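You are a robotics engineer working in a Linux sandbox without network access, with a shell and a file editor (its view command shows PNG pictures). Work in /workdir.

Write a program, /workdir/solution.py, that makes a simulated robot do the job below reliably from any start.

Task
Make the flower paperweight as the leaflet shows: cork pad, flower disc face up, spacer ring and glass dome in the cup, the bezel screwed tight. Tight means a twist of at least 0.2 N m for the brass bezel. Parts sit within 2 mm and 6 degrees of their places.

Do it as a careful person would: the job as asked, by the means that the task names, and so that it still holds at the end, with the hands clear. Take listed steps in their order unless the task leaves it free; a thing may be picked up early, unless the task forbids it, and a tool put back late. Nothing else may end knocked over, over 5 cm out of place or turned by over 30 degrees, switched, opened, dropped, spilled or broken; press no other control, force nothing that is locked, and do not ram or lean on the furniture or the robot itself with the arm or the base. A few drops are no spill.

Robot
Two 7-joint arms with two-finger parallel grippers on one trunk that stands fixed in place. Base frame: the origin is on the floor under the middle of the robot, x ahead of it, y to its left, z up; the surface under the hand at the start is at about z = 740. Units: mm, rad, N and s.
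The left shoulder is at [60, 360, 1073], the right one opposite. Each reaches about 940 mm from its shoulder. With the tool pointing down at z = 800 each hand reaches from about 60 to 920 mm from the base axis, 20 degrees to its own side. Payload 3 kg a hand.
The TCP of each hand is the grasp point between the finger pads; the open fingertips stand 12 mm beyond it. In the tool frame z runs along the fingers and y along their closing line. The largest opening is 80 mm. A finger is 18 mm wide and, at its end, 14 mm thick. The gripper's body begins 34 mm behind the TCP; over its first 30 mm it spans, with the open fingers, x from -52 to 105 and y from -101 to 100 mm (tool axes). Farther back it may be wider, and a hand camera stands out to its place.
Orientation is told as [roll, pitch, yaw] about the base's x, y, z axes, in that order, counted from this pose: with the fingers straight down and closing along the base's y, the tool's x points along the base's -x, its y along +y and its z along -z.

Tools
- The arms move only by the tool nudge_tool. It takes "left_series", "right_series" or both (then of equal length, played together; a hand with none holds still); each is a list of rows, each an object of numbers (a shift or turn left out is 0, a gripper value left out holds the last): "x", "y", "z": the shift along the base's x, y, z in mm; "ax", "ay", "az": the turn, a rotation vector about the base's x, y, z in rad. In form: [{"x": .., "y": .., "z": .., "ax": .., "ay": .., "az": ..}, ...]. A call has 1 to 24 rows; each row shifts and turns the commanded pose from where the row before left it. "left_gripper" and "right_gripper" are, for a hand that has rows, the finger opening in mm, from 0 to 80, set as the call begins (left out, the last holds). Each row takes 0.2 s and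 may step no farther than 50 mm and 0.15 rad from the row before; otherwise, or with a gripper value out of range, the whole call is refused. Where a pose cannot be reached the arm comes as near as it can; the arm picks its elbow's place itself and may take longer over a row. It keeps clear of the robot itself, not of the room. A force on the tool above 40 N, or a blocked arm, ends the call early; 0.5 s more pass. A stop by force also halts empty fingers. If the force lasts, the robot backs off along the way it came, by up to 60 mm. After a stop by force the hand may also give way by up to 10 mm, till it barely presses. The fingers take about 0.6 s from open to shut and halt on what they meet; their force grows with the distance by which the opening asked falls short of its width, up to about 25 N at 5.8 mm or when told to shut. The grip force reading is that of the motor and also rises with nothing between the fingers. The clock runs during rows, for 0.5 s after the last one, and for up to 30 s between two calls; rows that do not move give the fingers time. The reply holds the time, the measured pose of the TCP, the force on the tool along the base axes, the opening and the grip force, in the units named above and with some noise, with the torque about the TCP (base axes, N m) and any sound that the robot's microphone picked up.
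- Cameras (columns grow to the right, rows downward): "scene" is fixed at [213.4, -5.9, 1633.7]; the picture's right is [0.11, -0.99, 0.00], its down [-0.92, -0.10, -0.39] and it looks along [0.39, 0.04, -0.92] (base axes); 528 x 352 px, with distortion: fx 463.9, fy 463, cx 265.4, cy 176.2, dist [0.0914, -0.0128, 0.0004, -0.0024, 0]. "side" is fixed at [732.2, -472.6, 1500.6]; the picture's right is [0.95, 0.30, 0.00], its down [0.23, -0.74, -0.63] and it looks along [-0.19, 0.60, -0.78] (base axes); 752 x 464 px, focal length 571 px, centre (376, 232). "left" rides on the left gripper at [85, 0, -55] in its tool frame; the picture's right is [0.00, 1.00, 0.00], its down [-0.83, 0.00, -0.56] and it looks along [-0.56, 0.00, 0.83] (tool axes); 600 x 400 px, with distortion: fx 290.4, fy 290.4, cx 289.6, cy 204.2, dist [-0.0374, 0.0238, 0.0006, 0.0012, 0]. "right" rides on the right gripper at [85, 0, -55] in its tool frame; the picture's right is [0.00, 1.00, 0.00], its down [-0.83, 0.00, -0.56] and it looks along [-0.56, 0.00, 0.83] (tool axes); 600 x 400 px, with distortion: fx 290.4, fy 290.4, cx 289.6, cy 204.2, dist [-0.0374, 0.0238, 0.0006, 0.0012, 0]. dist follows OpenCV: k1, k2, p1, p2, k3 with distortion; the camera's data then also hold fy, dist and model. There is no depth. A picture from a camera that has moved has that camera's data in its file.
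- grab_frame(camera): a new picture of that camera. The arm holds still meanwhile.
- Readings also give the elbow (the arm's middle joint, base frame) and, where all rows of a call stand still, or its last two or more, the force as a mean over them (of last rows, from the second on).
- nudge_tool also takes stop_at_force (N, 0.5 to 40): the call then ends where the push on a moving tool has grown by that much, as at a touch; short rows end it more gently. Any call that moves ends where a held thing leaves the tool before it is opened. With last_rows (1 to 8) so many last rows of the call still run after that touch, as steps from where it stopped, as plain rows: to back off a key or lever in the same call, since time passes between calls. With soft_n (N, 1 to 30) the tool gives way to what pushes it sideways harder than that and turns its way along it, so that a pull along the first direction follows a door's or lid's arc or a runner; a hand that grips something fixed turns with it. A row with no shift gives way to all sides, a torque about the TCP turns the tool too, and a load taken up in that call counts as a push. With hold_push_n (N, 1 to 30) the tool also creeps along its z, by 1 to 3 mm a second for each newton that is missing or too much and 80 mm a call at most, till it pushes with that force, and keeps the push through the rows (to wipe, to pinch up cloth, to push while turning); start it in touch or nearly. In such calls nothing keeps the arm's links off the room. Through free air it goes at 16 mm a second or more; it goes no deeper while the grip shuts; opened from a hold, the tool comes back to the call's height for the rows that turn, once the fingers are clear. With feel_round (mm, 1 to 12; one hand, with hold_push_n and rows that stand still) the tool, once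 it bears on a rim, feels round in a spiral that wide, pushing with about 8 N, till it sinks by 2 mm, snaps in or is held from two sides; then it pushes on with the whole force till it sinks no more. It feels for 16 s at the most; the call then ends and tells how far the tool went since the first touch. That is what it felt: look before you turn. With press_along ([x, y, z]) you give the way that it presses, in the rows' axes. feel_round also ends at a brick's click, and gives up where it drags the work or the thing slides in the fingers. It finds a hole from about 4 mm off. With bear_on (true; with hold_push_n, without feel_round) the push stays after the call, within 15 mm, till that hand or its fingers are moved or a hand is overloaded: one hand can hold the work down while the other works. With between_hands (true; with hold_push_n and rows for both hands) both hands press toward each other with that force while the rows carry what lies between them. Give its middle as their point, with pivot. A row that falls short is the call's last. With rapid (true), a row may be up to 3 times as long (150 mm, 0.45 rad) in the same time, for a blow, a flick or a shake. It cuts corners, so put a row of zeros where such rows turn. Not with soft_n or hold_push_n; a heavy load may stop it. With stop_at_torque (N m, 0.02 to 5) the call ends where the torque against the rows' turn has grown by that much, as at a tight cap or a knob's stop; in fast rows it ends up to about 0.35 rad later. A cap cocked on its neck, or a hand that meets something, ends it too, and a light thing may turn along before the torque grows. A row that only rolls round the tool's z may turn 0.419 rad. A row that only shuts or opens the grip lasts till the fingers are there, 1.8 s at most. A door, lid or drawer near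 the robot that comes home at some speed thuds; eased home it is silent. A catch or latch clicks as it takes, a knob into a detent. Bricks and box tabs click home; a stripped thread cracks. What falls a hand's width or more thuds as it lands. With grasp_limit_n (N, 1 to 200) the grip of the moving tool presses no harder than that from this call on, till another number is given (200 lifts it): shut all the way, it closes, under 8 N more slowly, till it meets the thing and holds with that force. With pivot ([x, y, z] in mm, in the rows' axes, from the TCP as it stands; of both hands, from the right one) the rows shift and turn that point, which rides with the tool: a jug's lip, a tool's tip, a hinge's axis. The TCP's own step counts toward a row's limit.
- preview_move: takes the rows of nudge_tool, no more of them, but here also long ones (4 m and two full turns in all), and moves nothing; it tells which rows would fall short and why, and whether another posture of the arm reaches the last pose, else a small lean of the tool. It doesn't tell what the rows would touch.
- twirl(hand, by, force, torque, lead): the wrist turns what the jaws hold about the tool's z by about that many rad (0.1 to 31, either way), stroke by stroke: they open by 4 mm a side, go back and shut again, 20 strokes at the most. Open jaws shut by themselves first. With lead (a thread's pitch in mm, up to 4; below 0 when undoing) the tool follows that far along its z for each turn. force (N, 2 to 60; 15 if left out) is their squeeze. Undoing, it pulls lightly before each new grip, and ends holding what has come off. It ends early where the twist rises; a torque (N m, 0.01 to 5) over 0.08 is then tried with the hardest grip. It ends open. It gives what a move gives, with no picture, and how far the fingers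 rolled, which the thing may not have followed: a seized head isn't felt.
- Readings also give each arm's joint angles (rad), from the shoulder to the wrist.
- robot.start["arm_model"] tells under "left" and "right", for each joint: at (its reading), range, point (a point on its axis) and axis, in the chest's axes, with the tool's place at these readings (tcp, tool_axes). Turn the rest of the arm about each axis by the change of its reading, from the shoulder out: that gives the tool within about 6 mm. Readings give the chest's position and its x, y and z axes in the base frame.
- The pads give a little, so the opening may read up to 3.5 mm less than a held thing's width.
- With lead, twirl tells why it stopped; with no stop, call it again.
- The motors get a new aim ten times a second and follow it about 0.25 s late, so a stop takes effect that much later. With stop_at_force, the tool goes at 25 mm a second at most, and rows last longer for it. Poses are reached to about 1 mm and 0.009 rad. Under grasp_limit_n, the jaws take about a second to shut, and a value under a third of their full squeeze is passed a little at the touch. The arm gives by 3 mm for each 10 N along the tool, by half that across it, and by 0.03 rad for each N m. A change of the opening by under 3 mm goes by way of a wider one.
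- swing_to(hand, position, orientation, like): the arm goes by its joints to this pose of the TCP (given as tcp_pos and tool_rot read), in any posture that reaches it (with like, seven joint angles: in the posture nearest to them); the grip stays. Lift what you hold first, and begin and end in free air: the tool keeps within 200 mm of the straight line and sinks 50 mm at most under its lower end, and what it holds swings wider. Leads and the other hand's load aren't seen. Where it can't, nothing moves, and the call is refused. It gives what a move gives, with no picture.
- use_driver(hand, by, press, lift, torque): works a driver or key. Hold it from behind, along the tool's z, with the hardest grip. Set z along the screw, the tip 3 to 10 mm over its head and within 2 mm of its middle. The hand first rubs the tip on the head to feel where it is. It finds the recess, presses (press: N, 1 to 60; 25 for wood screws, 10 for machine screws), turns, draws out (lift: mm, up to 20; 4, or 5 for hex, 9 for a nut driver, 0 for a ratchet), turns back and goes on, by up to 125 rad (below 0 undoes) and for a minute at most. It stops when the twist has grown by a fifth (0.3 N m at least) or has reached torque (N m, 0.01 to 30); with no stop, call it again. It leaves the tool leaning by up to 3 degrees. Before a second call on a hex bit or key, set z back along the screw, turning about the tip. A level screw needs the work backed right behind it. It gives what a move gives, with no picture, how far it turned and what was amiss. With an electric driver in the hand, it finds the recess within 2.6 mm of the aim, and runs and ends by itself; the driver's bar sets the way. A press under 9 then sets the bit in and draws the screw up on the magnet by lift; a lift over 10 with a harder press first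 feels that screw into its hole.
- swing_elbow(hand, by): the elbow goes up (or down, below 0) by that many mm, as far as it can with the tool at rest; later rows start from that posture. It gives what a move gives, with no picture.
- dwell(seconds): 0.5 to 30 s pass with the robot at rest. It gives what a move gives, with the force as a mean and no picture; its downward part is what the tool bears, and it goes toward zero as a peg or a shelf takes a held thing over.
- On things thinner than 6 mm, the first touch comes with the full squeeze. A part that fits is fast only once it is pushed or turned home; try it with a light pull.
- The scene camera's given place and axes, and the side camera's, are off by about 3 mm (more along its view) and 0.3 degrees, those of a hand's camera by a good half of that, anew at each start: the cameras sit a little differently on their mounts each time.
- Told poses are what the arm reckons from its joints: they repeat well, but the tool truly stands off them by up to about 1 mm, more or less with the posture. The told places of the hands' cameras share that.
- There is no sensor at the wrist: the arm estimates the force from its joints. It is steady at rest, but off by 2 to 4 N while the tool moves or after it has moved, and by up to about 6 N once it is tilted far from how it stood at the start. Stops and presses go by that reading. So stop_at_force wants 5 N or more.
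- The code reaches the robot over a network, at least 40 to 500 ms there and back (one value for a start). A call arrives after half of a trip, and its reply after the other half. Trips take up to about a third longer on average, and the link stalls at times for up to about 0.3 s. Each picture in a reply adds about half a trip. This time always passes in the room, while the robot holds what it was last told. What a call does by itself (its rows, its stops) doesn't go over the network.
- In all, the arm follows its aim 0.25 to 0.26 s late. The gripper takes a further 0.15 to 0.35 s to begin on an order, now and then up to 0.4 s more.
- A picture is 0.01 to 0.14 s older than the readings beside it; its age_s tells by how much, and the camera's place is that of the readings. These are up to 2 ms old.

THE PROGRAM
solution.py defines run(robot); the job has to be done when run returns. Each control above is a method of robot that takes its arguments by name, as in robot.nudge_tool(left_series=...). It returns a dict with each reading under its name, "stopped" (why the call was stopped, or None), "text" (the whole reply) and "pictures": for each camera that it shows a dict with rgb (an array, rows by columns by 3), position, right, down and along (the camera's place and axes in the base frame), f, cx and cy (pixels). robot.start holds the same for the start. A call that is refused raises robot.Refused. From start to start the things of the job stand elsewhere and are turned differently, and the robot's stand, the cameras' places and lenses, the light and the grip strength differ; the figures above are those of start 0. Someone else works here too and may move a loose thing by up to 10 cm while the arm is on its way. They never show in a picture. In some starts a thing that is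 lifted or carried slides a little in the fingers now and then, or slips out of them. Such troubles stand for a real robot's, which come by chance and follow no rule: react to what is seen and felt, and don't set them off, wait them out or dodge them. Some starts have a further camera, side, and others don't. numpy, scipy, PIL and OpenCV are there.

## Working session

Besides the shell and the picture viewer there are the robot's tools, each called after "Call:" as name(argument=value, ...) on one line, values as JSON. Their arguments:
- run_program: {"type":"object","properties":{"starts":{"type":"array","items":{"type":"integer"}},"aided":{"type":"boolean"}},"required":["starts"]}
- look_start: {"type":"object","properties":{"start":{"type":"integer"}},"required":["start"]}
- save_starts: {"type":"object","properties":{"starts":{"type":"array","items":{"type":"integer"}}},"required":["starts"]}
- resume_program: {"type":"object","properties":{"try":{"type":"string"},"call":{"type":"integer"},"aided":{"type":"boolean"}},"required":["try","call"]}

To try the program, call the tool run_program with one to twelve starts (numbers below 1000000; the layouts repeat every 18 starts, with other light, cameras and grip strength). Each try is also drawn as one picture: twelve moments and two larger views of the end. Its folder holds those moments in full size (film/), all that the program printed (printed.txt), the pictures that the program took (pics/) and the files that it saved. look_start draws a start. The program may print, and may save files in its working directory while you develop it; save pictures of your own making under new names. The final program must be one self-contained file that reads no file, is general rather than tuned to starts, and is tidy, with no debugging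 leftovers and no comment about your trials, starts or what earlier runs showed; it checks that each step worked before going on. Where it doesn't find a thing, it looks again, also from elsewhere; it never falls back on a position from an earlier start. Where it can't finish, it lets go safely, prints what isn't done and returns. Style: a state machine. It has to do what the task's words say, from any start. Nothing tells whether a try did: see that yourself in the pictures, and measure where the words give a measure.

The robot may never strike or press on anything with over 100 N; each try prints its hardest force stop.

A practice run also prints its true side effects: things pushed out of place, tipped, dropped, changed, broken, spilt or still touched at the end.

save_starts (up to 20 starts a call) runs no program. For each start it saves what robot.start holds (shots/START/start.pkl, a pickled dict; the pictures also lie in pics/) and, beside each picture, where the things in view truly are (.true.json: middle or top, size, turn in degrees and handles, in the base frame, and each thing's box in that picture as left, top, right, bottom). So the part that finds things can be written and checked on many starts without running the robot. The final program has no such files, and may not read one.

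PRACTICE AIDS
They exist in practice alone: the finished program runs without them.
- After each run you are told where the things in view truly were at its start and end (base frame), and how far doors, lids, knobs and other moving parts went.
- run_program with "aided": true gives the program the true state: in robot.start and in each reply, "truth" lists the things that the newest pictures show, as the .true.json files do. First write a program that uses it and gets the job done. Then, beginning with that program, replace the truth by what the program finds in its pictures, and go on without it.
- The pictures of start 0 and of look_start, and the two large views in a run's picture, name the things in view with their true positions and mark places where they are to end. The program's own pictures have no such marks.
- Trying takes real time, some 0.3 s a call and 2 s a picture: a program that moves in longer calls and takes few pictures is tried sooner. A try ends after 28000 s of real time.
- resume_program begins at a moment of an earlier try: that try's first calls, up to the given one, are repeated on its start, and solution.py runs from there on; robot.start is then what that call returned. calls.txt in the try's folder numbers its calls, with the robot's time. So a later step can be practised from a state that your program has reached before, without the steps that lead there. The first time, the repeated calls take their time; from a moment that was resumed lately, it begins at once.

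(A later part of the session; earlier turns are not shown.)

Call:
run_program(starts=[0], aided=true)

```text
start 0: the program ran to its end; ended at 29 s after 29 calls; force stops 0; side effects: none; picture: runs/002_start0/film.png
truly, at the start (base frame, mm): marble base middle [630.0, -59.0, 757.0], turned -133.0 degrees; cork pad middle [607.0, 180.0, 754.0], turned -107.0 degrees; flower disc middle [535.0, 202.0, 753.0], turned -107.0 degrees; spacer ring middle [679.0, 157.0, 753.0], turned -107.0 degrees; glass dome middle [672.0, -184.0, 755.0], turned -8.0 degrees; brass bezel middle [529.0, -207.0, 746.0], turned -144.0 degrees; letter t block middle [630.0, -320.0, 752.0], turned -93.0 degrees; letter n block middle [560.0, -385.0, 752.0], turned -92.0 degrees; disc rest middle [607.0, 180.0, 746.0], turned -107.0 degrees; letter h block middle [635.0, -385.0, 752.0], turned -86.0 degrees; fern block middle [706.0, -355.0, 752.0], turned -88.0 degrees; leaflet middle [844.0, 10.0, 873.0], turned -90.0 degrees; type chase middle [650.0, -530.0, 747.0], turned -90.0 degrees
truly, at the end (base frame, mm): marble base middle [630.0, -59.0, 757.0], turned -133.0 degrees; cork pad middle [607.0, 180.0, 754.0], turned -107.0 degrees; flower disc middle [535.0, 202.0, 753.0], turned -107.0 degrees; spacer ring middle [679.0, 157.0, 753.0], turned -107.0 degrees; glass dome middle [672.0, -184.0, 755.0], turned -8.0 degrees; brass bezel middle [529.0, -207.0, 746.0], turned -144.0 degrees; letter t block middle [630.0, -320.0, 752.0], turned -93.0 degrees; fern block middle [706.0, -355.0, 752.0], turned -88.0 degrees; disc rest middle [607.0, 180.0, 746.0], turned -107.0 degrees; leaflet middle [844.0, 10.0, 873.0], turned -90.0 degrees;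 type chase middle [650.0, -530.0, 747.0], turned -90.0 degrees; leaflet middle [847.0, -530.0, 873.0], turned -90.0 degrees
ped', 'text', 'taken', 'truth', 'pictures']
t: 25.2
left_tcp_pos: [549.9, 300.0, 998.9]
left_tool_rot: [0.0, -0.002, 0.0]
left_ft_force: [-1.2, 0.3, -0.1]
left_ft_torque: [-0.08, -0.21, -0.18]
left_width: 80.2
left_gripper_force: 0.1
left_joint angles: [-0.04, -0.07, 0.162, 2.349, 0.014, 0.859, 0.112]
left_elbow: [119.9, 348.8, 1394.0]
right_tcp_pos: [529.5, -206.6, 790.5]
right_tool_rot: [0.0, -0.004, 0.0]
right_ft_force: [0.1, -0.3, 0.8]
right_ft_torque: [0.12, 0.01, 0.02]
right_width: 80.2
right_gripper_force: 0.1
right_joint angles: [0.209, 0.403, 0.091, 2.398, -0.108, 0.34, 0.394]
right_elbow: [253.9, -311.0, 1331.2]
right joints allow a turn about the tool's z of: [2.443, -4.712]
chest position: [-0.2, 0.1, 1072.9]
chest axes: [[1.0, 0.0, 0.0002], [0.0, 1.0, 0.0], [-0.0002, 0.0, 1.0]] []
taken ['stopped', 'text', 'taken', 'truth', 'pictures']
t: 26.8
left_tcp_pos: [550.0, 300.0, 998.9]
left_tool_rot: [0.0, -0.002, 0.0]
left_ft_force: [-0.8, -0.6, -0.6]
left_ft_torque: [-0.02, -0.13, -0.04]
left_width: 80.2
left_gripper_force: 0.1
left_joint angles: [-0.04, -0.07, 0.162, 2.349, 0.014, 0.859, 0.112]
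left_elbow: [119.9, 348.8, 1394.0]
right_tcp_pos: [671.2, -184.7, 820.1]
right_tool_rot: [-0.002, 0.002, 0.0]
right_ft_force: [0.6, 1.1, 0.0]
right_ft_torque: [-0.22, 0.02, -0.03]
right_width: 80.2
right_gripper_force: 0.0
right_joint angles: [0.192, 0.62, 0.091, 1.874, -0.087, 0.653, 0.335]
right_elbow: [304.3, -305.2, 1283.0]
right joints allow a turn about the tool's z of: [2.269, -4.538]
chest position: [-0.1, 0.1, 1072.9]
chest axes: [[1.0, 0.0, 0.0001], [0.0, 1.0, 0.0], [-0.0001, 0.0, 1.0]] []
taken ['stopped', 'text', 'taken', 'truth', 'pictures']
t: 28.4
left_tcp_pos: [550.0, 300.0, 998.9]
left_tool_rot: [0.0, -0.002, 0.0]
left_ft_force: [-1.0, -0.6, -1.8]
left_ft_torque: [0.06, -0.01, 0.03]
left_width: 80.2
left_gripper_force: 0.1
left_joint angles: [-0.04, -0.07, 0.161, 2.349, 0.016, 0.859, 0.112]
left_elbow: [119.9, 348.8, 1394.0]
right_tcp_pos: [620.2, -184.2, 819.9]
right_tool_rot: [0.007, -0.304, 0.002]
right_ft_force: [-1.8, 0.1, -0.5]
right_ft_torque: [-0.01, -0.17, 0.05]
right_width: 80.2
right_gripper_force: 0.0
right_joint angles: [0.396, 0.482, -0.112, 2.257, -0.276, 0.117, 0.571]
right_elbow: [266.0, -284.1, 1315.0]
right joints allow a turn about the tool's z of: [2.618, -4.887]
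chest position: [-0.1, 0.1, 1072.9]
chest axes: [[1.0, 0.0, 0.0], [0.0, 1.0, 0.0], [0.0, 0.0, 1.0]] []
taken ['stopped', 'text', 'taken', 'truth', 'pictures']
```

```bash
cd /workdir; ls runs/002_start0 runs/002_start0/pics; cat runs/002_start0/calls.txt | cut -c1-200; grep -A1 -E "tcp_pos" runs/002_start0/printed.txt | grep -v '^--' | paste - - - - | cut -c1-200
```

```text
runs/002_start0:
calls.txt
film
film.png
pics
printed.txt
solution.py

runs/002_start0/pics:
000_left.json
000_left.png
000_right.json
000_right.png
000_scene.json
000_scene.png
000_side.json
000_side.png
003_left.json
003_left.png
006_left.json
006_left.png
008_left.json
008_left.png
011_left.json
011_left.png
014_left.json
014_left.png
016_left.json
016_left.png
019_left.json
019_left.png
021_left.json
021_left.png
023_left.json
023_left.png
027_right.json
027_right.png
029_right.json
029_right.png
032_right.json
032_right.png
034_right.json
034_right.png
1 1.8 s nudge_tool
2 3.6 s nudge_tool
3 3.8 s grab_frame
4 5.0 s nudge_tool
5 5.2 s grab_frame
6 6.7 s nudge_tool
7 6.8 s grab_frame
8 8.1 s nudge_tool
9 9.2 s nudge_tool
10 9.3 s grab_frame
11 11.2 s nudge_tool
12 11.3 s grab_frame
13 14.4 s nudge_tool
14 14.5 s grab_frame
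15 16.3 s nudge_tool
16 16.4 s grab_frame
17 17.5 s nudge_tool
18 17.7 s grab_frame
19 19.1 s nudge_tool
20 19.3 s grab_frame
21 21.6 s nudge_tool
22 23.8 s nudge_tool
23 23.9 s grab_frame
24 25.2 s nudge_tool
25 25.3 s grab_frame
26 26.8 s nudge_tool
27 26.9 s grab_frame
28 28.4 s nudge_tool
29 28.5 s grab_frame
left_tcp_pos: [630.1, 215.2, 1069.1]	left_tool_rot: [0.0, 0.0, 0.0]	right_tcp_pos: [499.2, -450.1, 1049.6]	right_tool_rot: [0.003, 0.0, 0.0]
left_tcp_pos: [639.1, 10.2, 960.5]	left_tool_rot: [0.003, -0.497, 0.0]	right_tcp_pos: [499.5, -449.6, 1049.7]	right_tool_rot: [0.0, 0.0, 0.0]
left_tcp_pos: [700.2, 88.9, 959.9]	left_tool_rot: [-0.007, -0.3, -0.005]	right_tcp_pos: [499.4, -450.0, 1049.7]	right_tool_rot: [0.0, 0.0, 0.0]
left_tcp_pos: [699.9, -68.9, 958.9]	left_tool_rot: [0.005, -0.301, 0.005]	right_tcp_pos: [499.4, -449.9, 1049.8]	right_tool_rot: [0.0, 0.0, 0.0]
left_tcp_pos: [639.5, -45.9, 900.9]	left_tool_rot: [-0.003, -0.003, -0.002]	right_tcp_pos: [499.5, -450.0, 1049.6]	right_tool_rot: [0.0, 0.002, 0.0]
left_tcp_pos: [640.6, -44.2, 829.7]	left_tool_rot: [0.002, 0.0, -0.002]	right_tcp_pos: [499.6, -450.1, 1049.6]	right_tool_rot: [0.0, 0.002, 0.0]
left_tcp_pos: [638.8, -45.1, 830.2]	left_tool_rot: [0.0, 0.55, 0.003]	right_tcp_pos: [499.5, -450.1, 1049.7]	right_tool_rot: [0.0, 0.002, 0.0]
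left_tcp_pos: [608.2, 178.7, 850.0]	left_tool_rot: [0.0, 0.006, 0.002]	right_tcp_pos: [499.2, -450.0, 1049.4]	right_tool_rot: [0.0, 0.002, 0.0]
left_tcp_pos: [607.3, 181.1, 790.8]	left_tool_rot: [0.0, -0.005, 0.002]	right_tcp_pos: [499.3, -450.0, 1049.4]	right_tool_rot: [0.0, 0.002, 0.0]
left_tcp_pos: [534.6, 202.2, 789.3]	left_tool_rot: [0.0, -0.009, 0.002]	right_tcp_pos: [499.4, -450.0, 1049.3]	right_tool_rot: [0.0, 0.002, 0.0]
left_tcp_pos: [679.0, 156.6, 791.0]	left_tool_rot: [0.002, 0.016, -0.007]	right_tcp_pos: [499.3, -450.0, 1049.4]	right_tool_rot: [0.0, 0.0, 0.0]
left_tcp_pos: [550.0, 300.8, 999.1]	left_tool_rot: [-0.002, -0.003, 0.0]	right_tcp_pos: [499.7, -450.0, 1049.1]	right_tool_rot: [0.0, 0.002, 0.0]
left_tcp_pos: [550.0, 300.3, 999.3]	left_tool_rot: [0.0, -0.002, 0.0]	right_tcp_pos: [529.1, -207.1, 900.8]	right_tool_rot: [-0.003, 0.002, -0.002]
left_tcp_pos: [549.9, 300.0, 998.9]	left_tool_rot: [0.0, -0.002, 0.0]	right_tcp_pos: [529.5, -206.6, 790.5]	right_tool_rot: [0.0, -0.004, 0.0]
left_tcp_pos: [550.0, 300.0, 998.9]	left_tool_rot: [0.0, -0.002, 0.0]	right_tcp_pos: [671.2, -184.7, 820.1]	right_tool_rot: [-0.002, 0.002, 0.0]
left_tcp_pos: [550.0, 300.0, 998.9]	left_tool_rot: [0.0, -0.002, 0.0]	right_tcp_pos: [620.2, -184.2, 819.9]	right_tool_rot: [0.007, -0.304, 0.002]
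```

View /workdir/runs/002_start0/film.png

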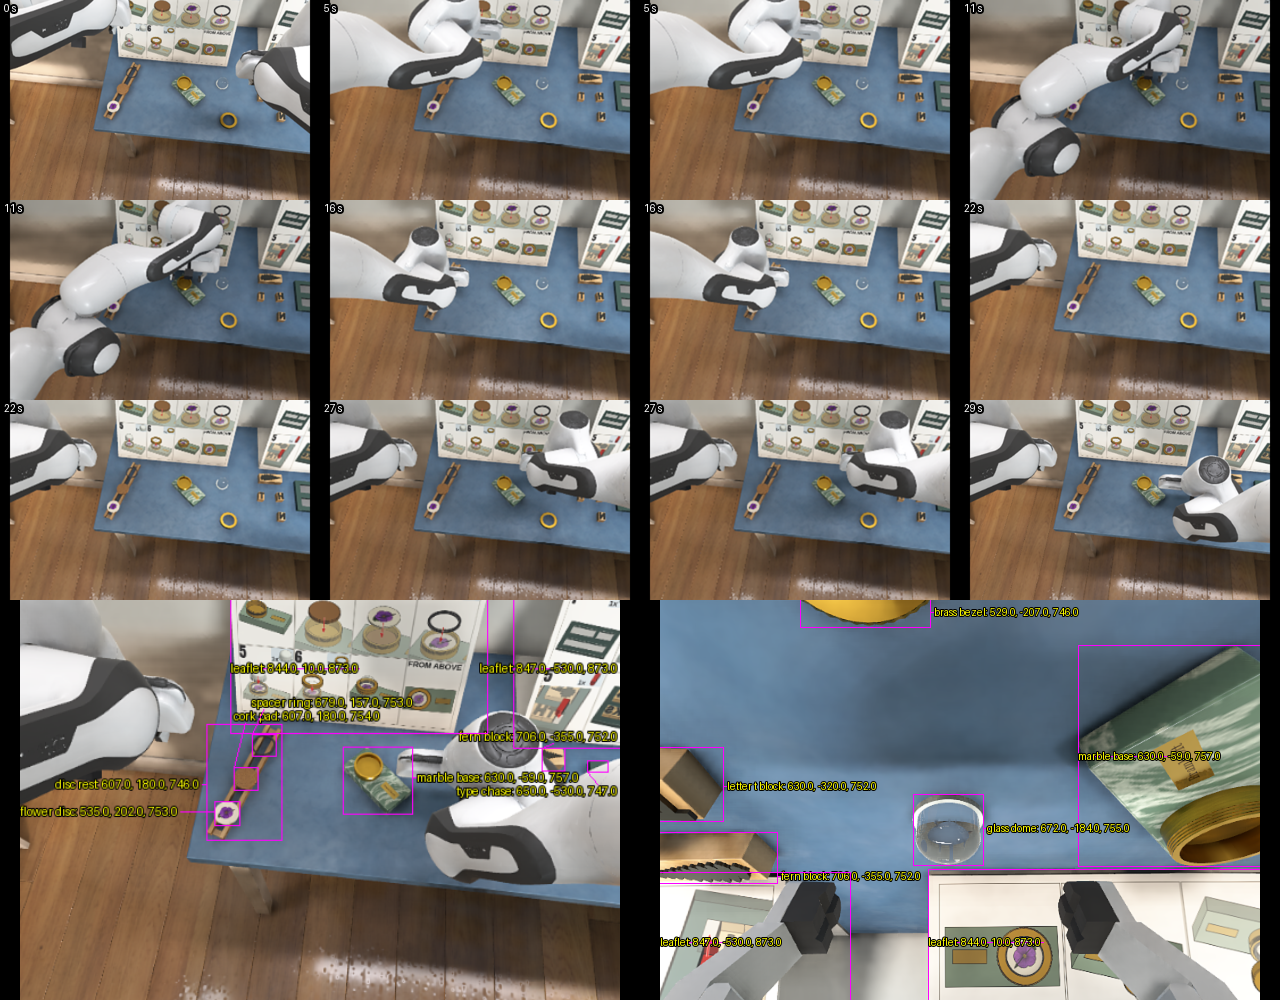

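```bash
cd /workdir; cat > m.py <<'E'
import sys,cv2,numpy as np
# usage: m.py out cols scale rot files...
out,cols,sc,rot=sys.argv[1],int(sys.argv[2]),float(sys.argv[3]),int(sys.argv[4])
ims=[]
for f in sys.argv[5:]:
    i=cv2.imread(f)
    if rot: i=i[::-1,::-1].copy()
    i=cv2.resize(i,(int(600*sc),int(400*sc)),interpolation=cv2.INTER_CUBIC)
    cv2.putText(i,f.split('/')[-1][:-4],(5,15),0,.5,(0,0,255),1); ims.append(i)
while len(ims)%cols: ims.append(ims[0]*0)
cv2.imwrite(out,np.vstack([np.hstack(ims[k:k+cols]) for k in range(0,len(ims),cols)]))
E
P=runs/002_start0/pics; python3 m.py pics/a.png 2 1.4 1 $P/003_left.png $P/006_left.png $P/008_left.png $P/011_left.png;  python3 m.py pics/b.png 2 1.4 1 $P/014_left.png $P/019_left.png $P/021_left.png $P/023_left.png; python3 m.py pics/c.png 2 1.4 1 $P/027_right.png $P/029_right.png $P/032_right.png $P/034_right.png
```

```text
(no output)
```

View /workdir/pics/a.png

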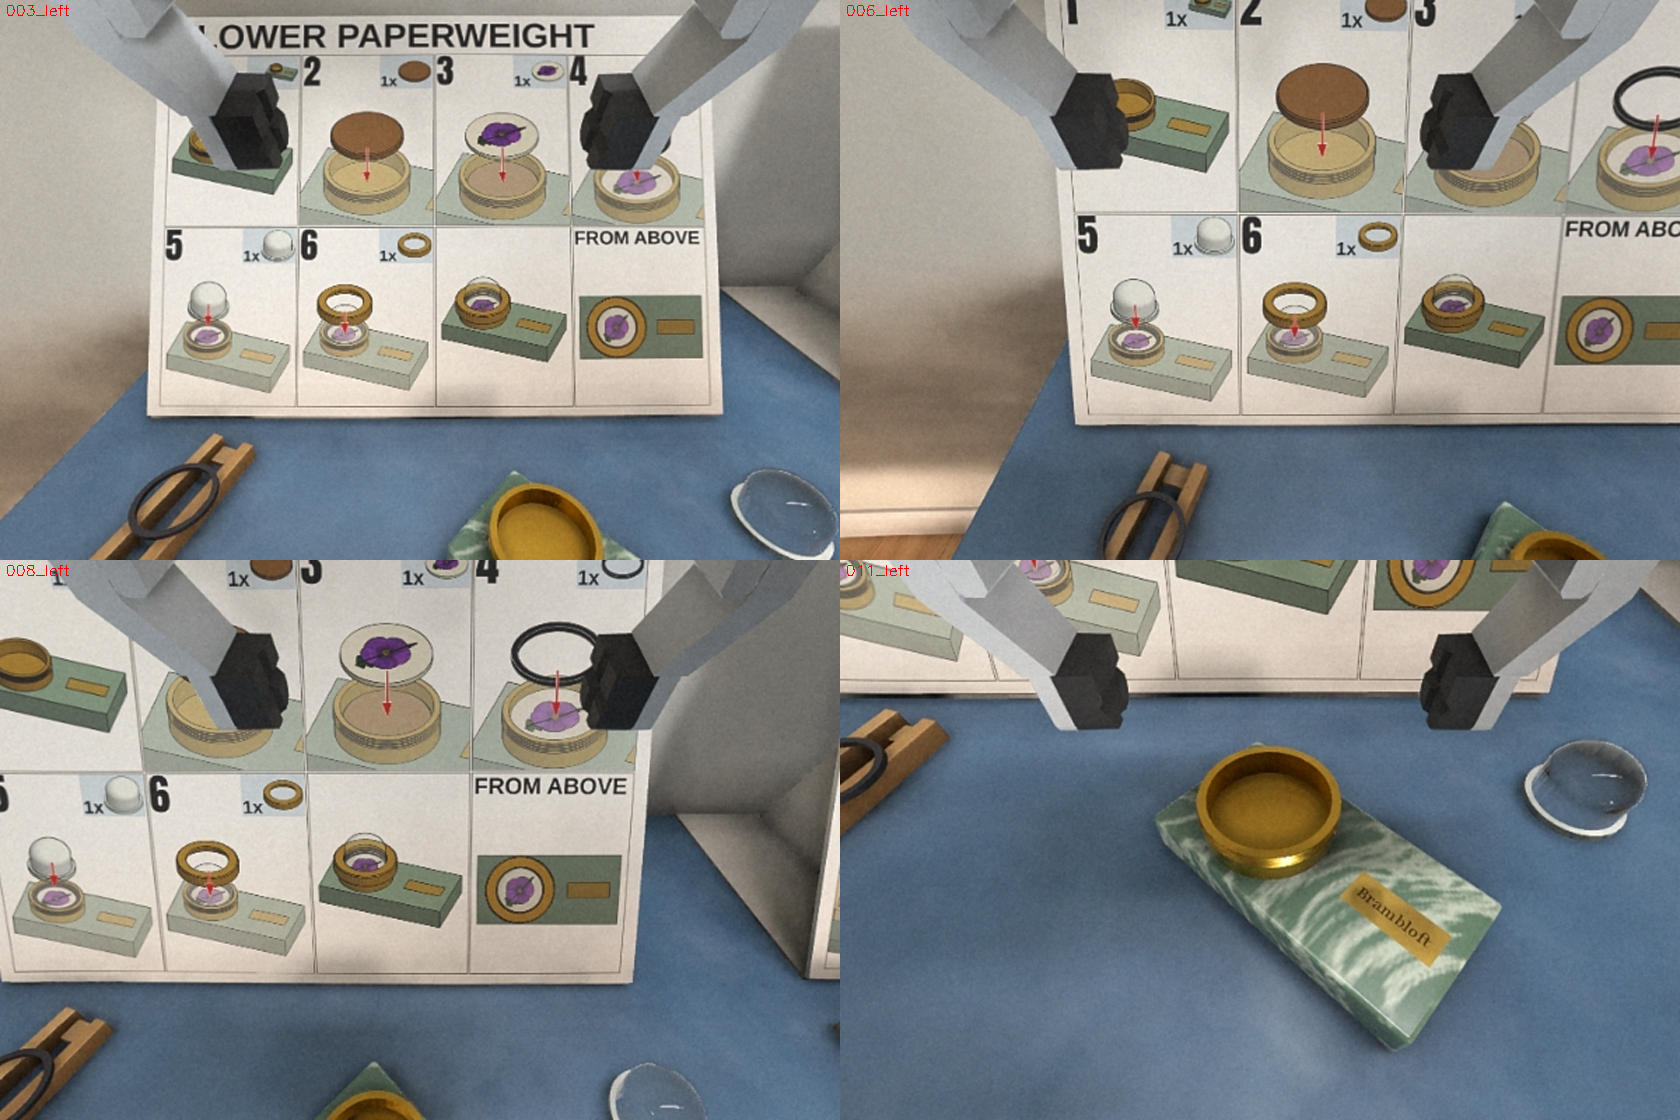

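View /workdir/pics/b.png

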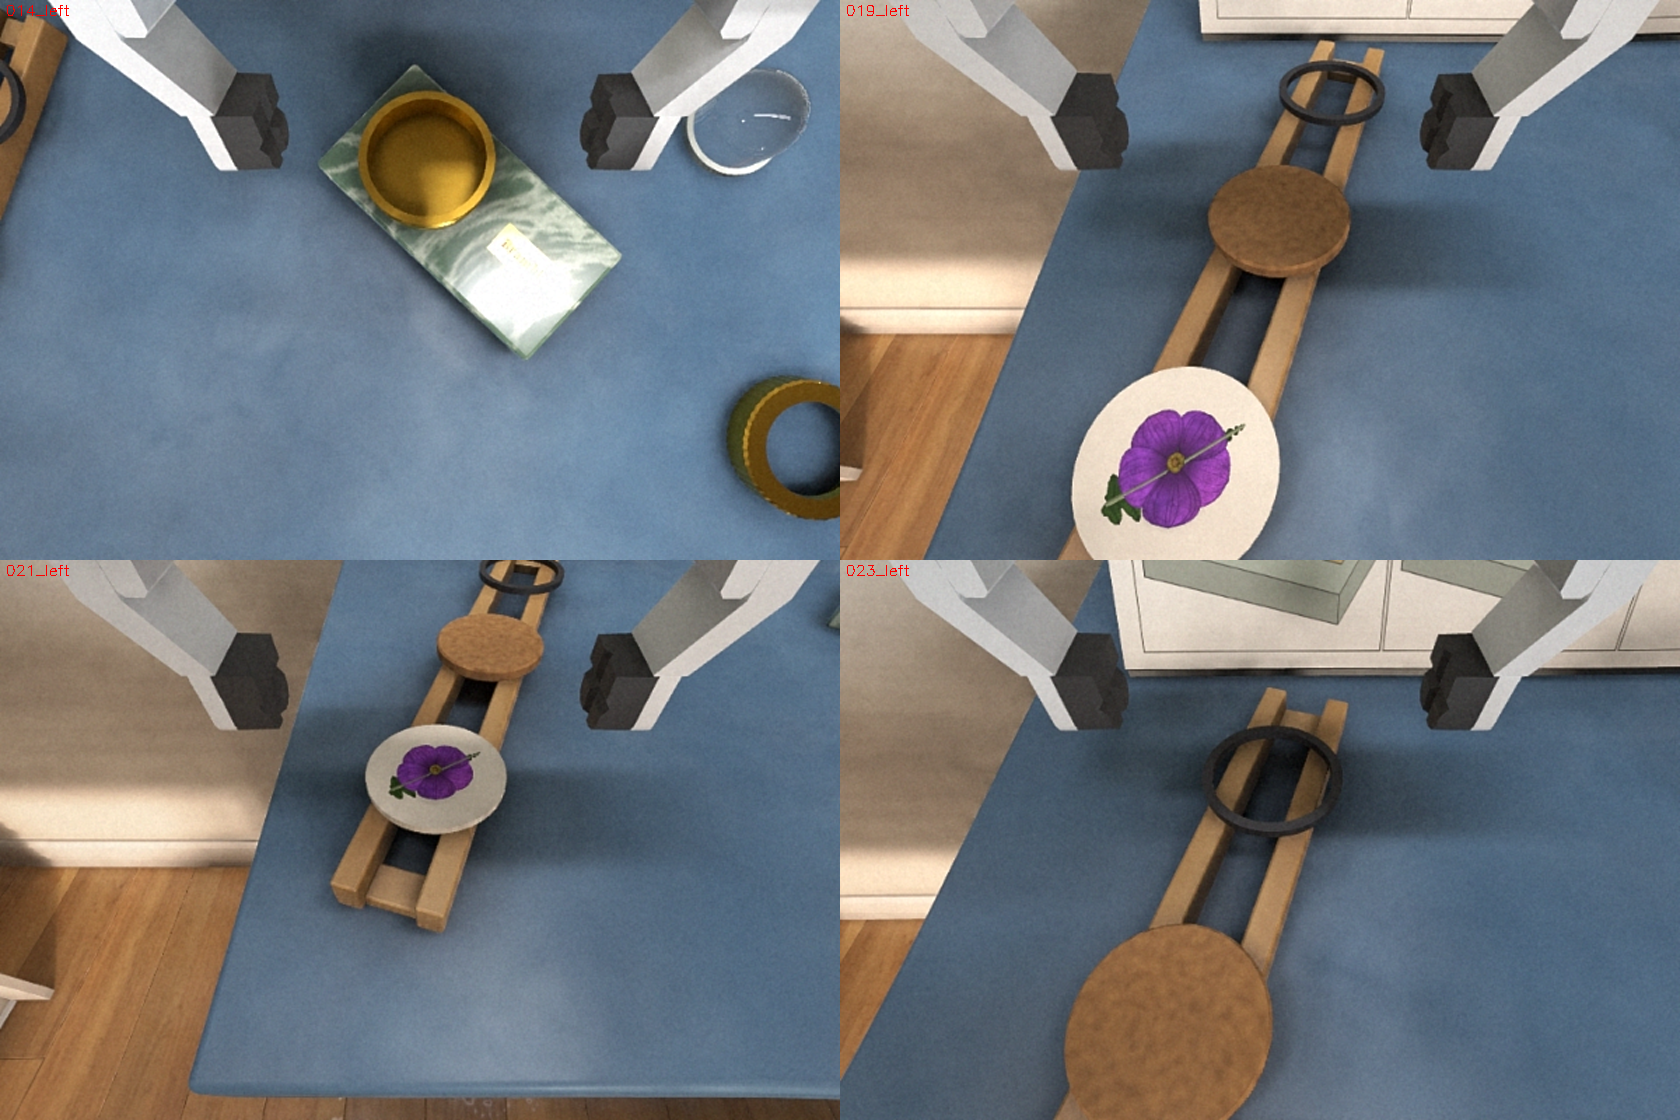

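View /workdir/pics/c.png

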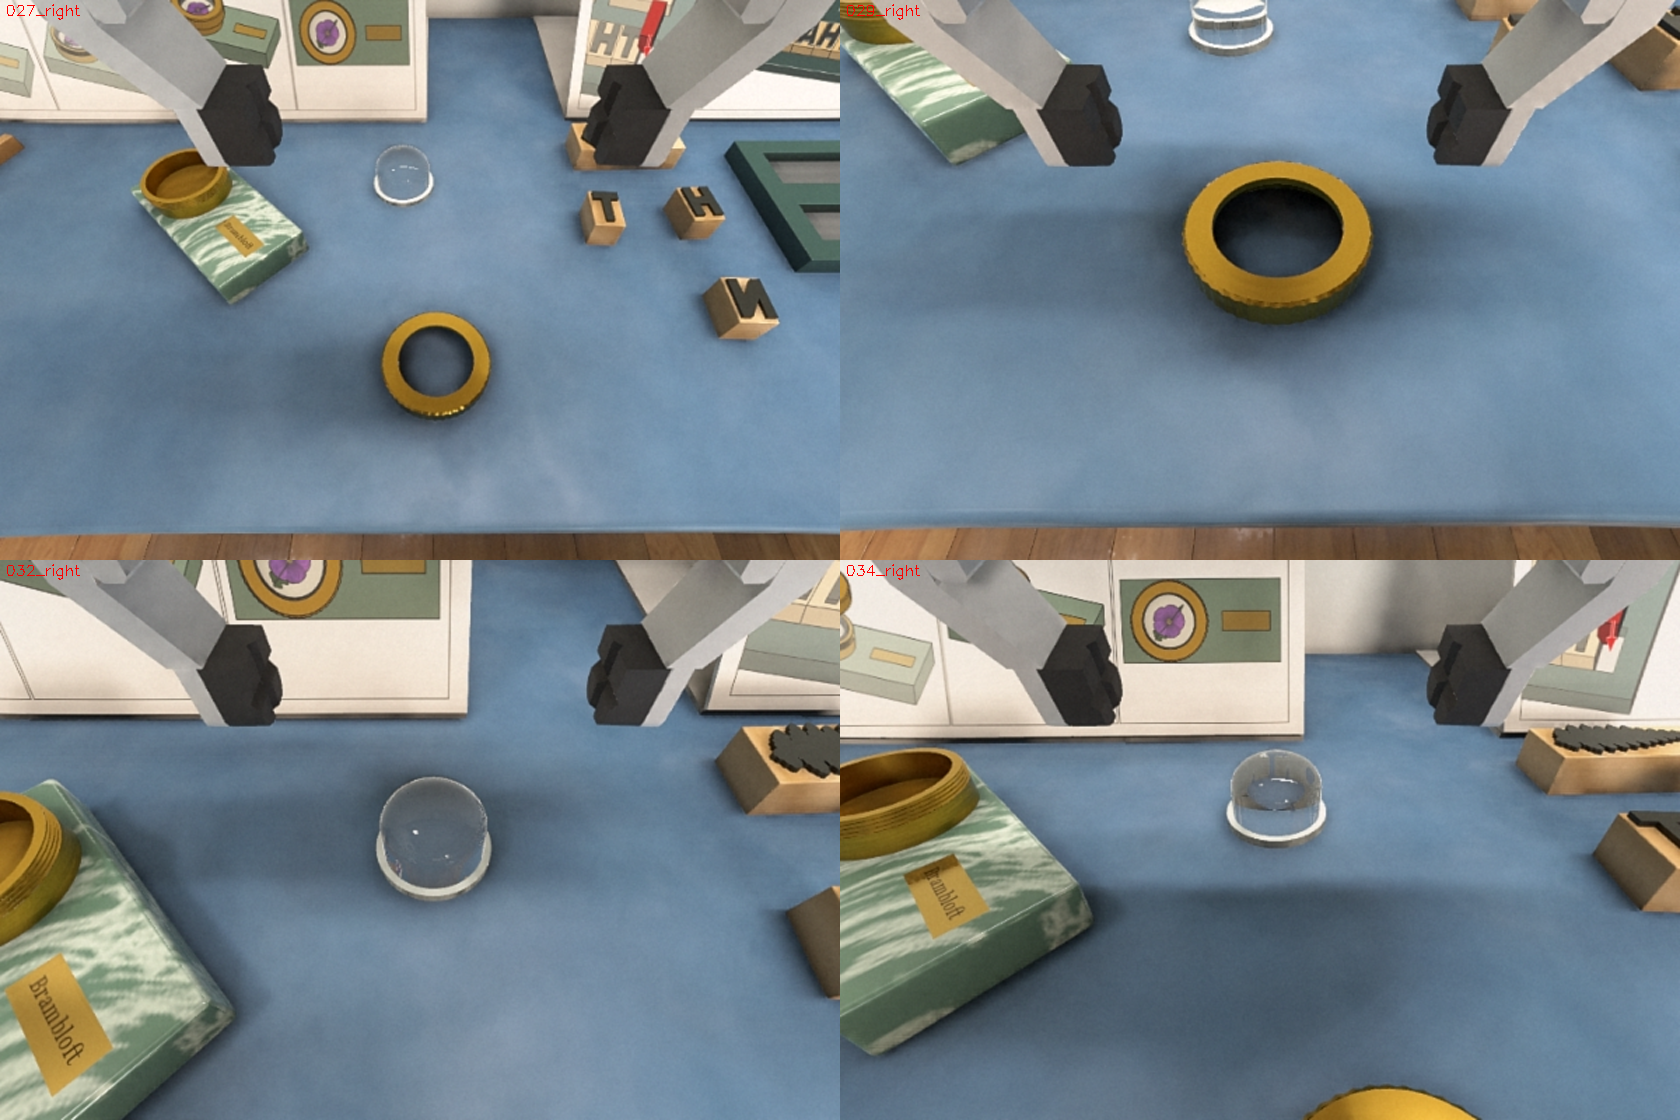

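```bash
cd /workdir; cat > dev.py <<'E'
import numpy as np,cv2,json
def load(f):
    d=json.load(open(f[:-4]+'.json' if f.endswith('.png') else f+'.json'))
    d={k:(np.array(v,float) if isinstance(v,list) else v) for k,v in d.items()}
    d['rgb']=cv2.imread(f if f.endswith('.png') else f+'.png')[:,:,::-1].copy()
    return d
def project(c,P):
    d=np.asarray(P,float)-c['position']
    z=d@c['along']; x=d@c['right']/z; y=d@c['down']/z
    if 'dist' in c:
        k1,k2,p1,p2,k3=c['dist']; r2=x*x+y*y; g=1+r2*(k1+r2*(k2+r2*k3))
        x,y=x*g+2*p1*x*y+p2*(r2+2*x*x), y*g+p1*(r2+2*y*y)+2*p2*x*y
    return np.stack([c['f']*x+c['cx'],c.get('fy',c['f'])*y+c['cy']],-1)
def ortho(c,ctr,z,half,res):
    n=int(2*half/res); a=(np.arange(n)-n/2+.5)*res
    X,Y=np.meshgrid(ctr[0]-a,ctr[1]-a,indexing='ij')
    uv=project(c,np.stack([X,Y,np.full_like(X,z)],-1)).astype(np.float32)
    return cv2.remap(c['rgb'],uv[...,0],uv[...,1],cv2.INTER_CUBIC)
def grid(im,res,step=5):
    im=im.copy(); n=im.shape[0]
    for k in range(-20,21):
        p=int(n/2+k*step/res)
        if 0<=p<n:
            cv2.line(im,(p,n//2-5),(p,n//2+5),(255,0,0),1);cv2.line(im,(n//2-5,p),(n//2+5,p),(255,0,0),1)
    return im
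def save(f,im): cv2.imwrite(f,np.ascontiguousarray(im[:,:,::-1]))
E
python3 - <<'E'
from dev import *
P='runs/002_start0/pics/'
L=[('011_left',(650,-37),775),('014_left',(650,-37),775),('029_right',(529,-207),751.5),('032_right',(672,-184),743),('019_left',(607,180),757),('023_left',(679,157),755)]
ims=[grid(ortho(load(P+n),c,z,35,.125),.125) for n,c,z in L]
save('pics/a.png',np.vstack([np.hstack(ims[:3]),np.hstack(ims[3:])]))
E
```

```text
(no output)
```

View /workdir/pics/a.png

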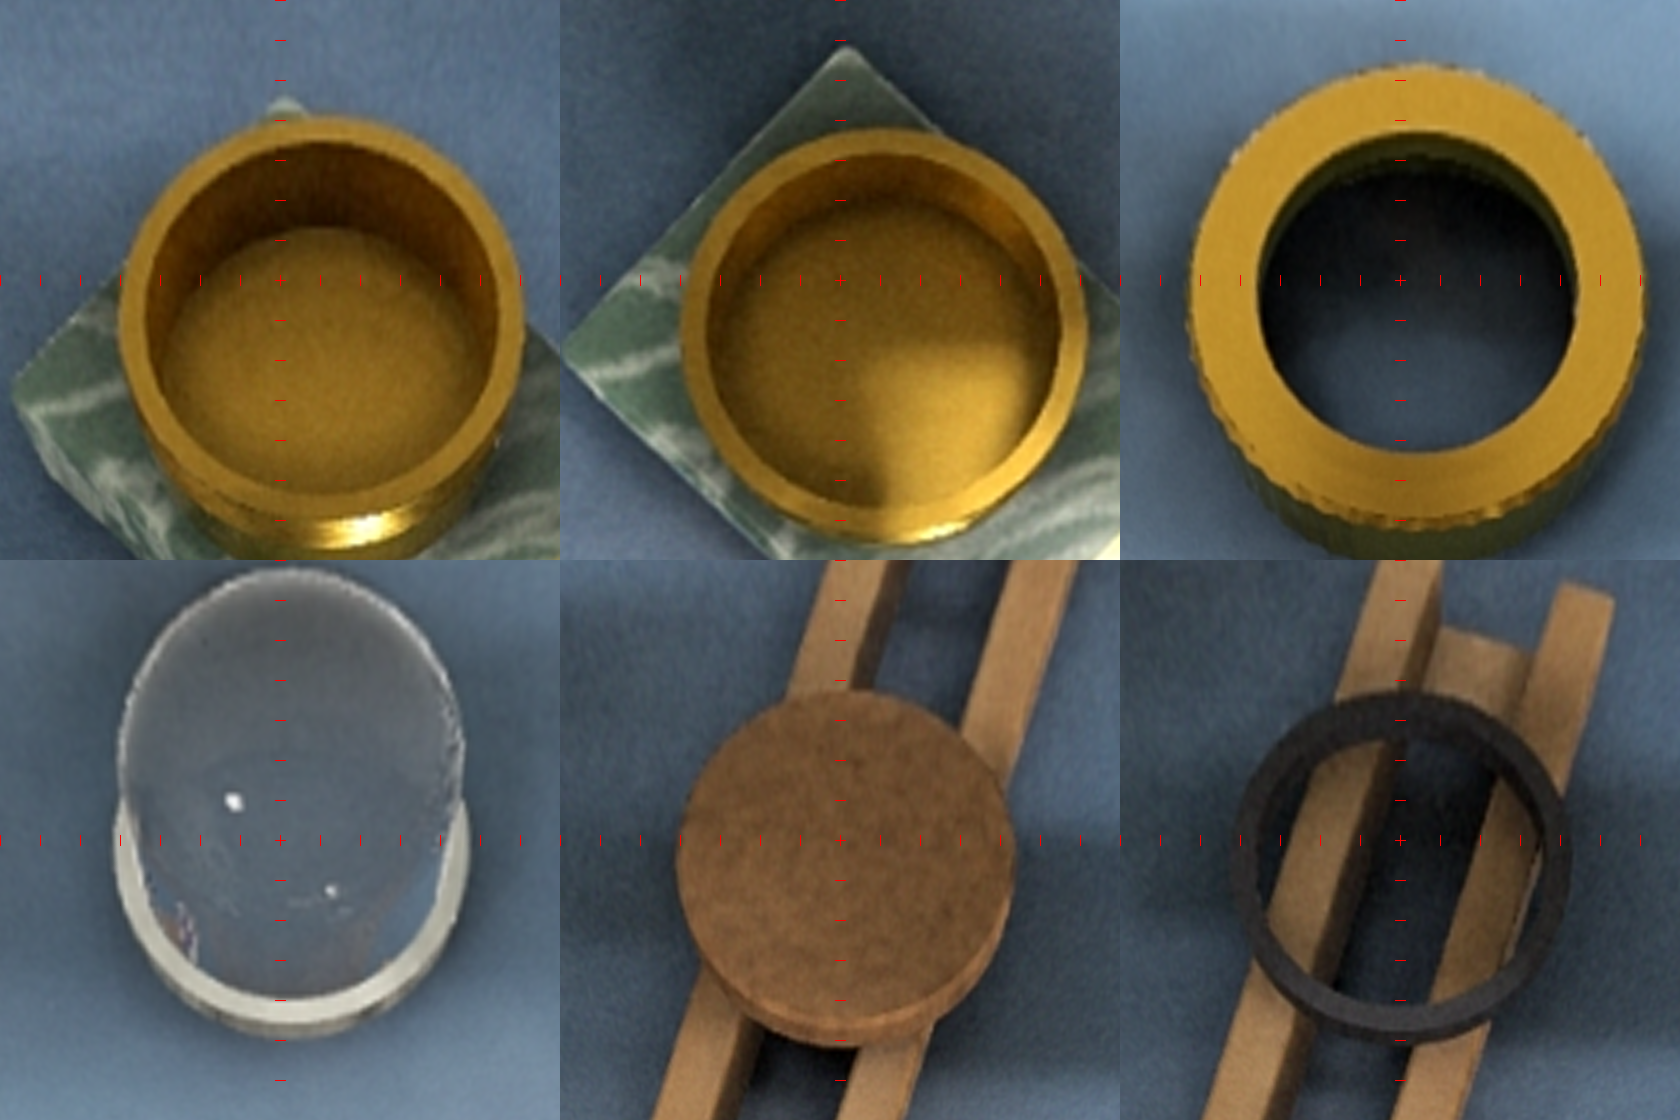

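```bash
cd /workdir; cat > solution.py <<'E'
import numpy as np, pickle
from scipy.spatial.transform import Rotation as Rot
K=['x','y','z','ax','ay','az']
def pose(r,h): return np.array(r[h+'_tcp_pos']), Rot.from_euler('xyz',r[h+'_tool_rot'])
def run(robot):
    cmd={h:pose(robot.start,h) for h in('left','right')}
    def show(tag,r,h='left'):
        print(tag,r['t'],r[h+'_tcp_pos'],r[h+'_tool_rot'],r[h+'_ft_force'],r[h+'_ft_torque'],r[h+'_width'],r[h+'_gripper_force'],r['stopped'])
    def go(h,p,rpy=(0,0,0),n=1,still=0,**k):
        p0,R0=cmd[h]
        R=Rot.from_euler('xyz',rpy)
        d=np.array(p)-p0; w=(R*R0.inv()).as_rotvec()
        n=int(max(n,np.ceil(np.linalg.norm(d)/40),np.ceil(np.linalg.norm(w)/.14)))
        row=dict(zip(K,map(float,np.r_[d,w]/n)))
        r=robot.nudge_tool(**{h+'_series':[row]*n+[{'x':0}]*still},**k)
        cmd[h]=(np.array(p,float),R)
        show(str(p),r,h)
        if r['stopped']: print(r['text'].split('\n')[0:2],r['text'].split('\n')[-3:]); cmd[h]=pose(r,h)
        return r
    go('right',[500,-450,1050])
    go('left',[560,60,800],left_gripper=0)
    for i in range(3): show('dwell',robot.dwell(seconds=.5))
    for k in range(1,6): go('left',[560+.2*k,60,800])
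    for k in range(1,6): go('left',[561-.2*k,60,800])
    for k in range(1,6): go('left',[560,60+.2*k,800])
    for k in range(1,6): go('left',[560,61,800-.2*k])
    go('left',[560,60,765],still=2)
    robot.grab_frame(camera='left')
    r=go('left',[560,60,745],n=20,stop_at_force=5)
    print(r['text'])
    for i in range(2): show('dwell',robot.dwell(seconds=.5))
    go('left',[560,60,758],still=2)
    for z in [755,754,753,752.5,752,751.5,751,750.5,750,749,748,747,748,749,750,751,752,753,754]: go('left',[560,60,z],still=2)
    go('left',[560,60,800])
    for w in (80,60,44,20):
        go('left',[560,60,800],still=4,left_gripper=w); robot.grab_frame(camera='left')
    print(robot.preview_move(left_series=[{'x':50}]*8)['text'])
    print(robot.preview_move(left_series=[{'az':.5}]*8))
    print(robot.preview_move(left_series=[{'az':-.5}]*8)['text'])
E
```

```text
(no output)
```

Call:
run_program(starts=[0])

```text
start 0: the program ran to its end; ended at 66 s after 62 calls; force stops 0; side effects: none; picture: runs/003_start0/film.png
truly, at the start (base frame, mm): marble base middle [630.0, -59.0, 757.0], turned -133.0 degrees; cork pad middle [607.0, 180.0, 754.0], turned -107.0 degrees; flower disc middle [535.0, 202.0, 753.0], turned -107.0 degrees; spacer ring middle [679.0, 157.0, 753.0], turned -107.0 degrees; glass dome middle [672.0, -184.0, 755.0], turned -8.0 degrees; brass bezel middle [529.0, -207.0, 746.0], turned -144.0 degrees; letter t block middle [630.0, -320.0, 752.0], turned -93.0 degrees; letter n block middle [560.0, -385.0, 752.0], turned -92.0 degrees; disc rest middle [607.0, 180.0, 746.0], turned -107.0 degrees; letter h block middle [635.0, -385.0, 752.0], turned -86.0 degrees; fern block middle [706.0, -355.0, 752.0],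 turned -88.0 degrees; leaflet middle [844.0, 10.0, 873.0], turned -90.0 degrees; type chase middle [650.0, -530.0, 747.0], turned -90.0 degrees
truly, at the end (base frame, mm): marble base middle [630.0, -59.0, 757.0], turned -133.0 degrees; cork pad middle [607.0, 180.0, 754.0], turned -107.0 degrees; flower disc middle [535.0, 202.0, 753.0], turned -107.0 degrees; spacer ring middle [679.0, 157.0, 753.0], turned -107.0 degrees; glass dome middle [672.0, -184.0, 755.0], turned -8.0 degrees; brass bezel middle [529.0, -207.0, 746.0], turned -144.0 degrees; disc rest middle [607.0, 180.0, 746.0], turned -107.0 degrees; leaflet middle [844.0, 10.0, 873.0], turned -90.0 degrees; letter n block middle [560.0, -385.0, 752.0], turned -92.0 degrees; letter h block middle [635.0, -385.0, 752.0], turned -86.0 degrees; type chase middle [650.0, -530.0, 747.0], turned -90.0 degrees; letter t block middle [630.0, -320.0, 752.0], turned -93.0 degrees; fern block middle [706.0, -355.0, 752.0], turned -88.0 degrees; leaflet middle [847.0, -530.0, 873.0], turned -90.0 degrees; daisy block middle [706.0, -695.0, 752.0], turned -88.0 degrees
560.6, 60.1, 752.2] [0.0, -0.005, 0.002] [-2.2, 0.1, 5.0] [0.03, -0.04, 0.07] 0.0 19.4 None
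[560, 60, 750] 43.4 [560.6, 60.1, 752.2] [0.0, -0.005, 0.002] [-2.1, 0.2, 5.2] [0.01, -0.03, 0.09] 0.0 19.6 None
[560, 60, 749] 44.6 [560.6, 60.1, 752.2] [0.0, -0.004, 0.002] [-3.0, 0.7, 7.3] [-0.01, -0.06, 0.08] 0.0 19.4 None
[560, 60, 748] 45.8 [560.6, 60.1, 752.2] [0.0, -0.004, 0.002] [-3.9, 1.3, 9.6] [-0.02, -0.05, 0.1] 0.0 19.1 None
[560, 60, 747] 47.1 [560.6, 60.1, 752.2] [0.0, -0.004, 0.002] [-4.6, 1.8, 11.7] [0.0, -0.02, 0.07] 0.0 19.1 None
[560, 60, 748] 48.3 [560.6, 60.1, 752.2] [0.0, -0.004, 0.002] [-4.7, 1.8, 11.9] [0.02, 0.01, 0.06] 0.0 19.5 None
[560, 60, 749] 49.5 [560.6, 60.1, 752.2] [0.0, -0.004, 0.002] [-3.7, 1.3, 9.7] [0.02, 0.0, 0.01] 0.0 19.2 None
[560, 60, 750] 50.7 [560.6, 60.1, 752.2] [0.0, -0.004, 0.002] [-2.9, 0.8, 7.4] [-0.02, 0.03, 0.0] 0.0 19.5 None
[560, 60, 751] 52.0 [560.6, 60.1, 752.2] [0.0, -0.005, 0.002] [-2.1, 0.4, 5.0] [-0.07, -0.02, 0.0] 0.0 19.1 None
[560, 60, 752] 53.1 [560.6, 60.1, 752.2] [0.0, -0.005, 0.002] [-1.3, 0.1, 2.9] [-0.13, -0.12, 0.01] 0.0 19.2 None
[560, 60, 753] 54.4 [560.5, 60.1, 752.2] [0.002, -0.005, 0.002] [-0.8, -0.6, 0.5] [0.0, -0.1, 0.06] 0.0 18.9 None
[560, 60, 754] 55.6 [560.4, 60.1, 753.4] [0.002, -0.005, 0.002] [-0.2, -0.9, 0.1] [0.09, 0.08, -0.06] 0.0 18.7 None
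[560, 60, 800] 56.6 [560.0, 60.2, 799.5] [0.002, -0.005, 0.002] [-0.4, -0.4, -0.8] [0.0, 0.02, -0.16] 0.0 18.9 None
[560, 60, 800] 59.2 [560.3, 60.1, 799.8] [0.002, -0.005, 0.002] [-0.4, -0.7, -0.3] [0.03, -0.05, -0.15] 79.8 0.0 None
[560, 60, 800] 61.4 [560.3, 60.1, 799.8] [0.002, -0.005, 0.002] [-0.7, -0.5, -0.1] [0.02, -0.19, -0.14] 59.7 0.1 None
[560, 60, 800] 63.6 [560.3, 60.1, 799.8] [0.002, -0.005, 0.002] [-0.7, -0.3, -0.2] [-0.07, -0.25, -0.1] 43.7 0.0 None
[560, 60, 800] 65.8 [560.3, 60.1, 799.8] [0.002, -0.005, 0.002] [-0.5, -0.4, 0.1] [-0.05, -0.14, -0.12] 19.8 0.1 None
left hand would fall short: row 5, 6, 7, 8 (row 5: the arm is stretched; short by 3.0 mm and 0.0 rad; no clear posture reaches the last pose from here)
{'stopped': None, 'text': 'left hand would fall short: row 5, 6, 7, 8 (row 5: joint 7 at its end (1 is at the shoulder); short by 0.0 mm and 0.209 rad; another posture of the arm reaches the last pose)', 'left hand would fall short': 'row 5, 6, 7, 8 (row 5: joint 7 at its end (1 is at the shoulder); short by 0.0 mm and 0.209 rad; another posture of the arm reaches the last pose)', 'pictures': {}}
every row is in reach
```

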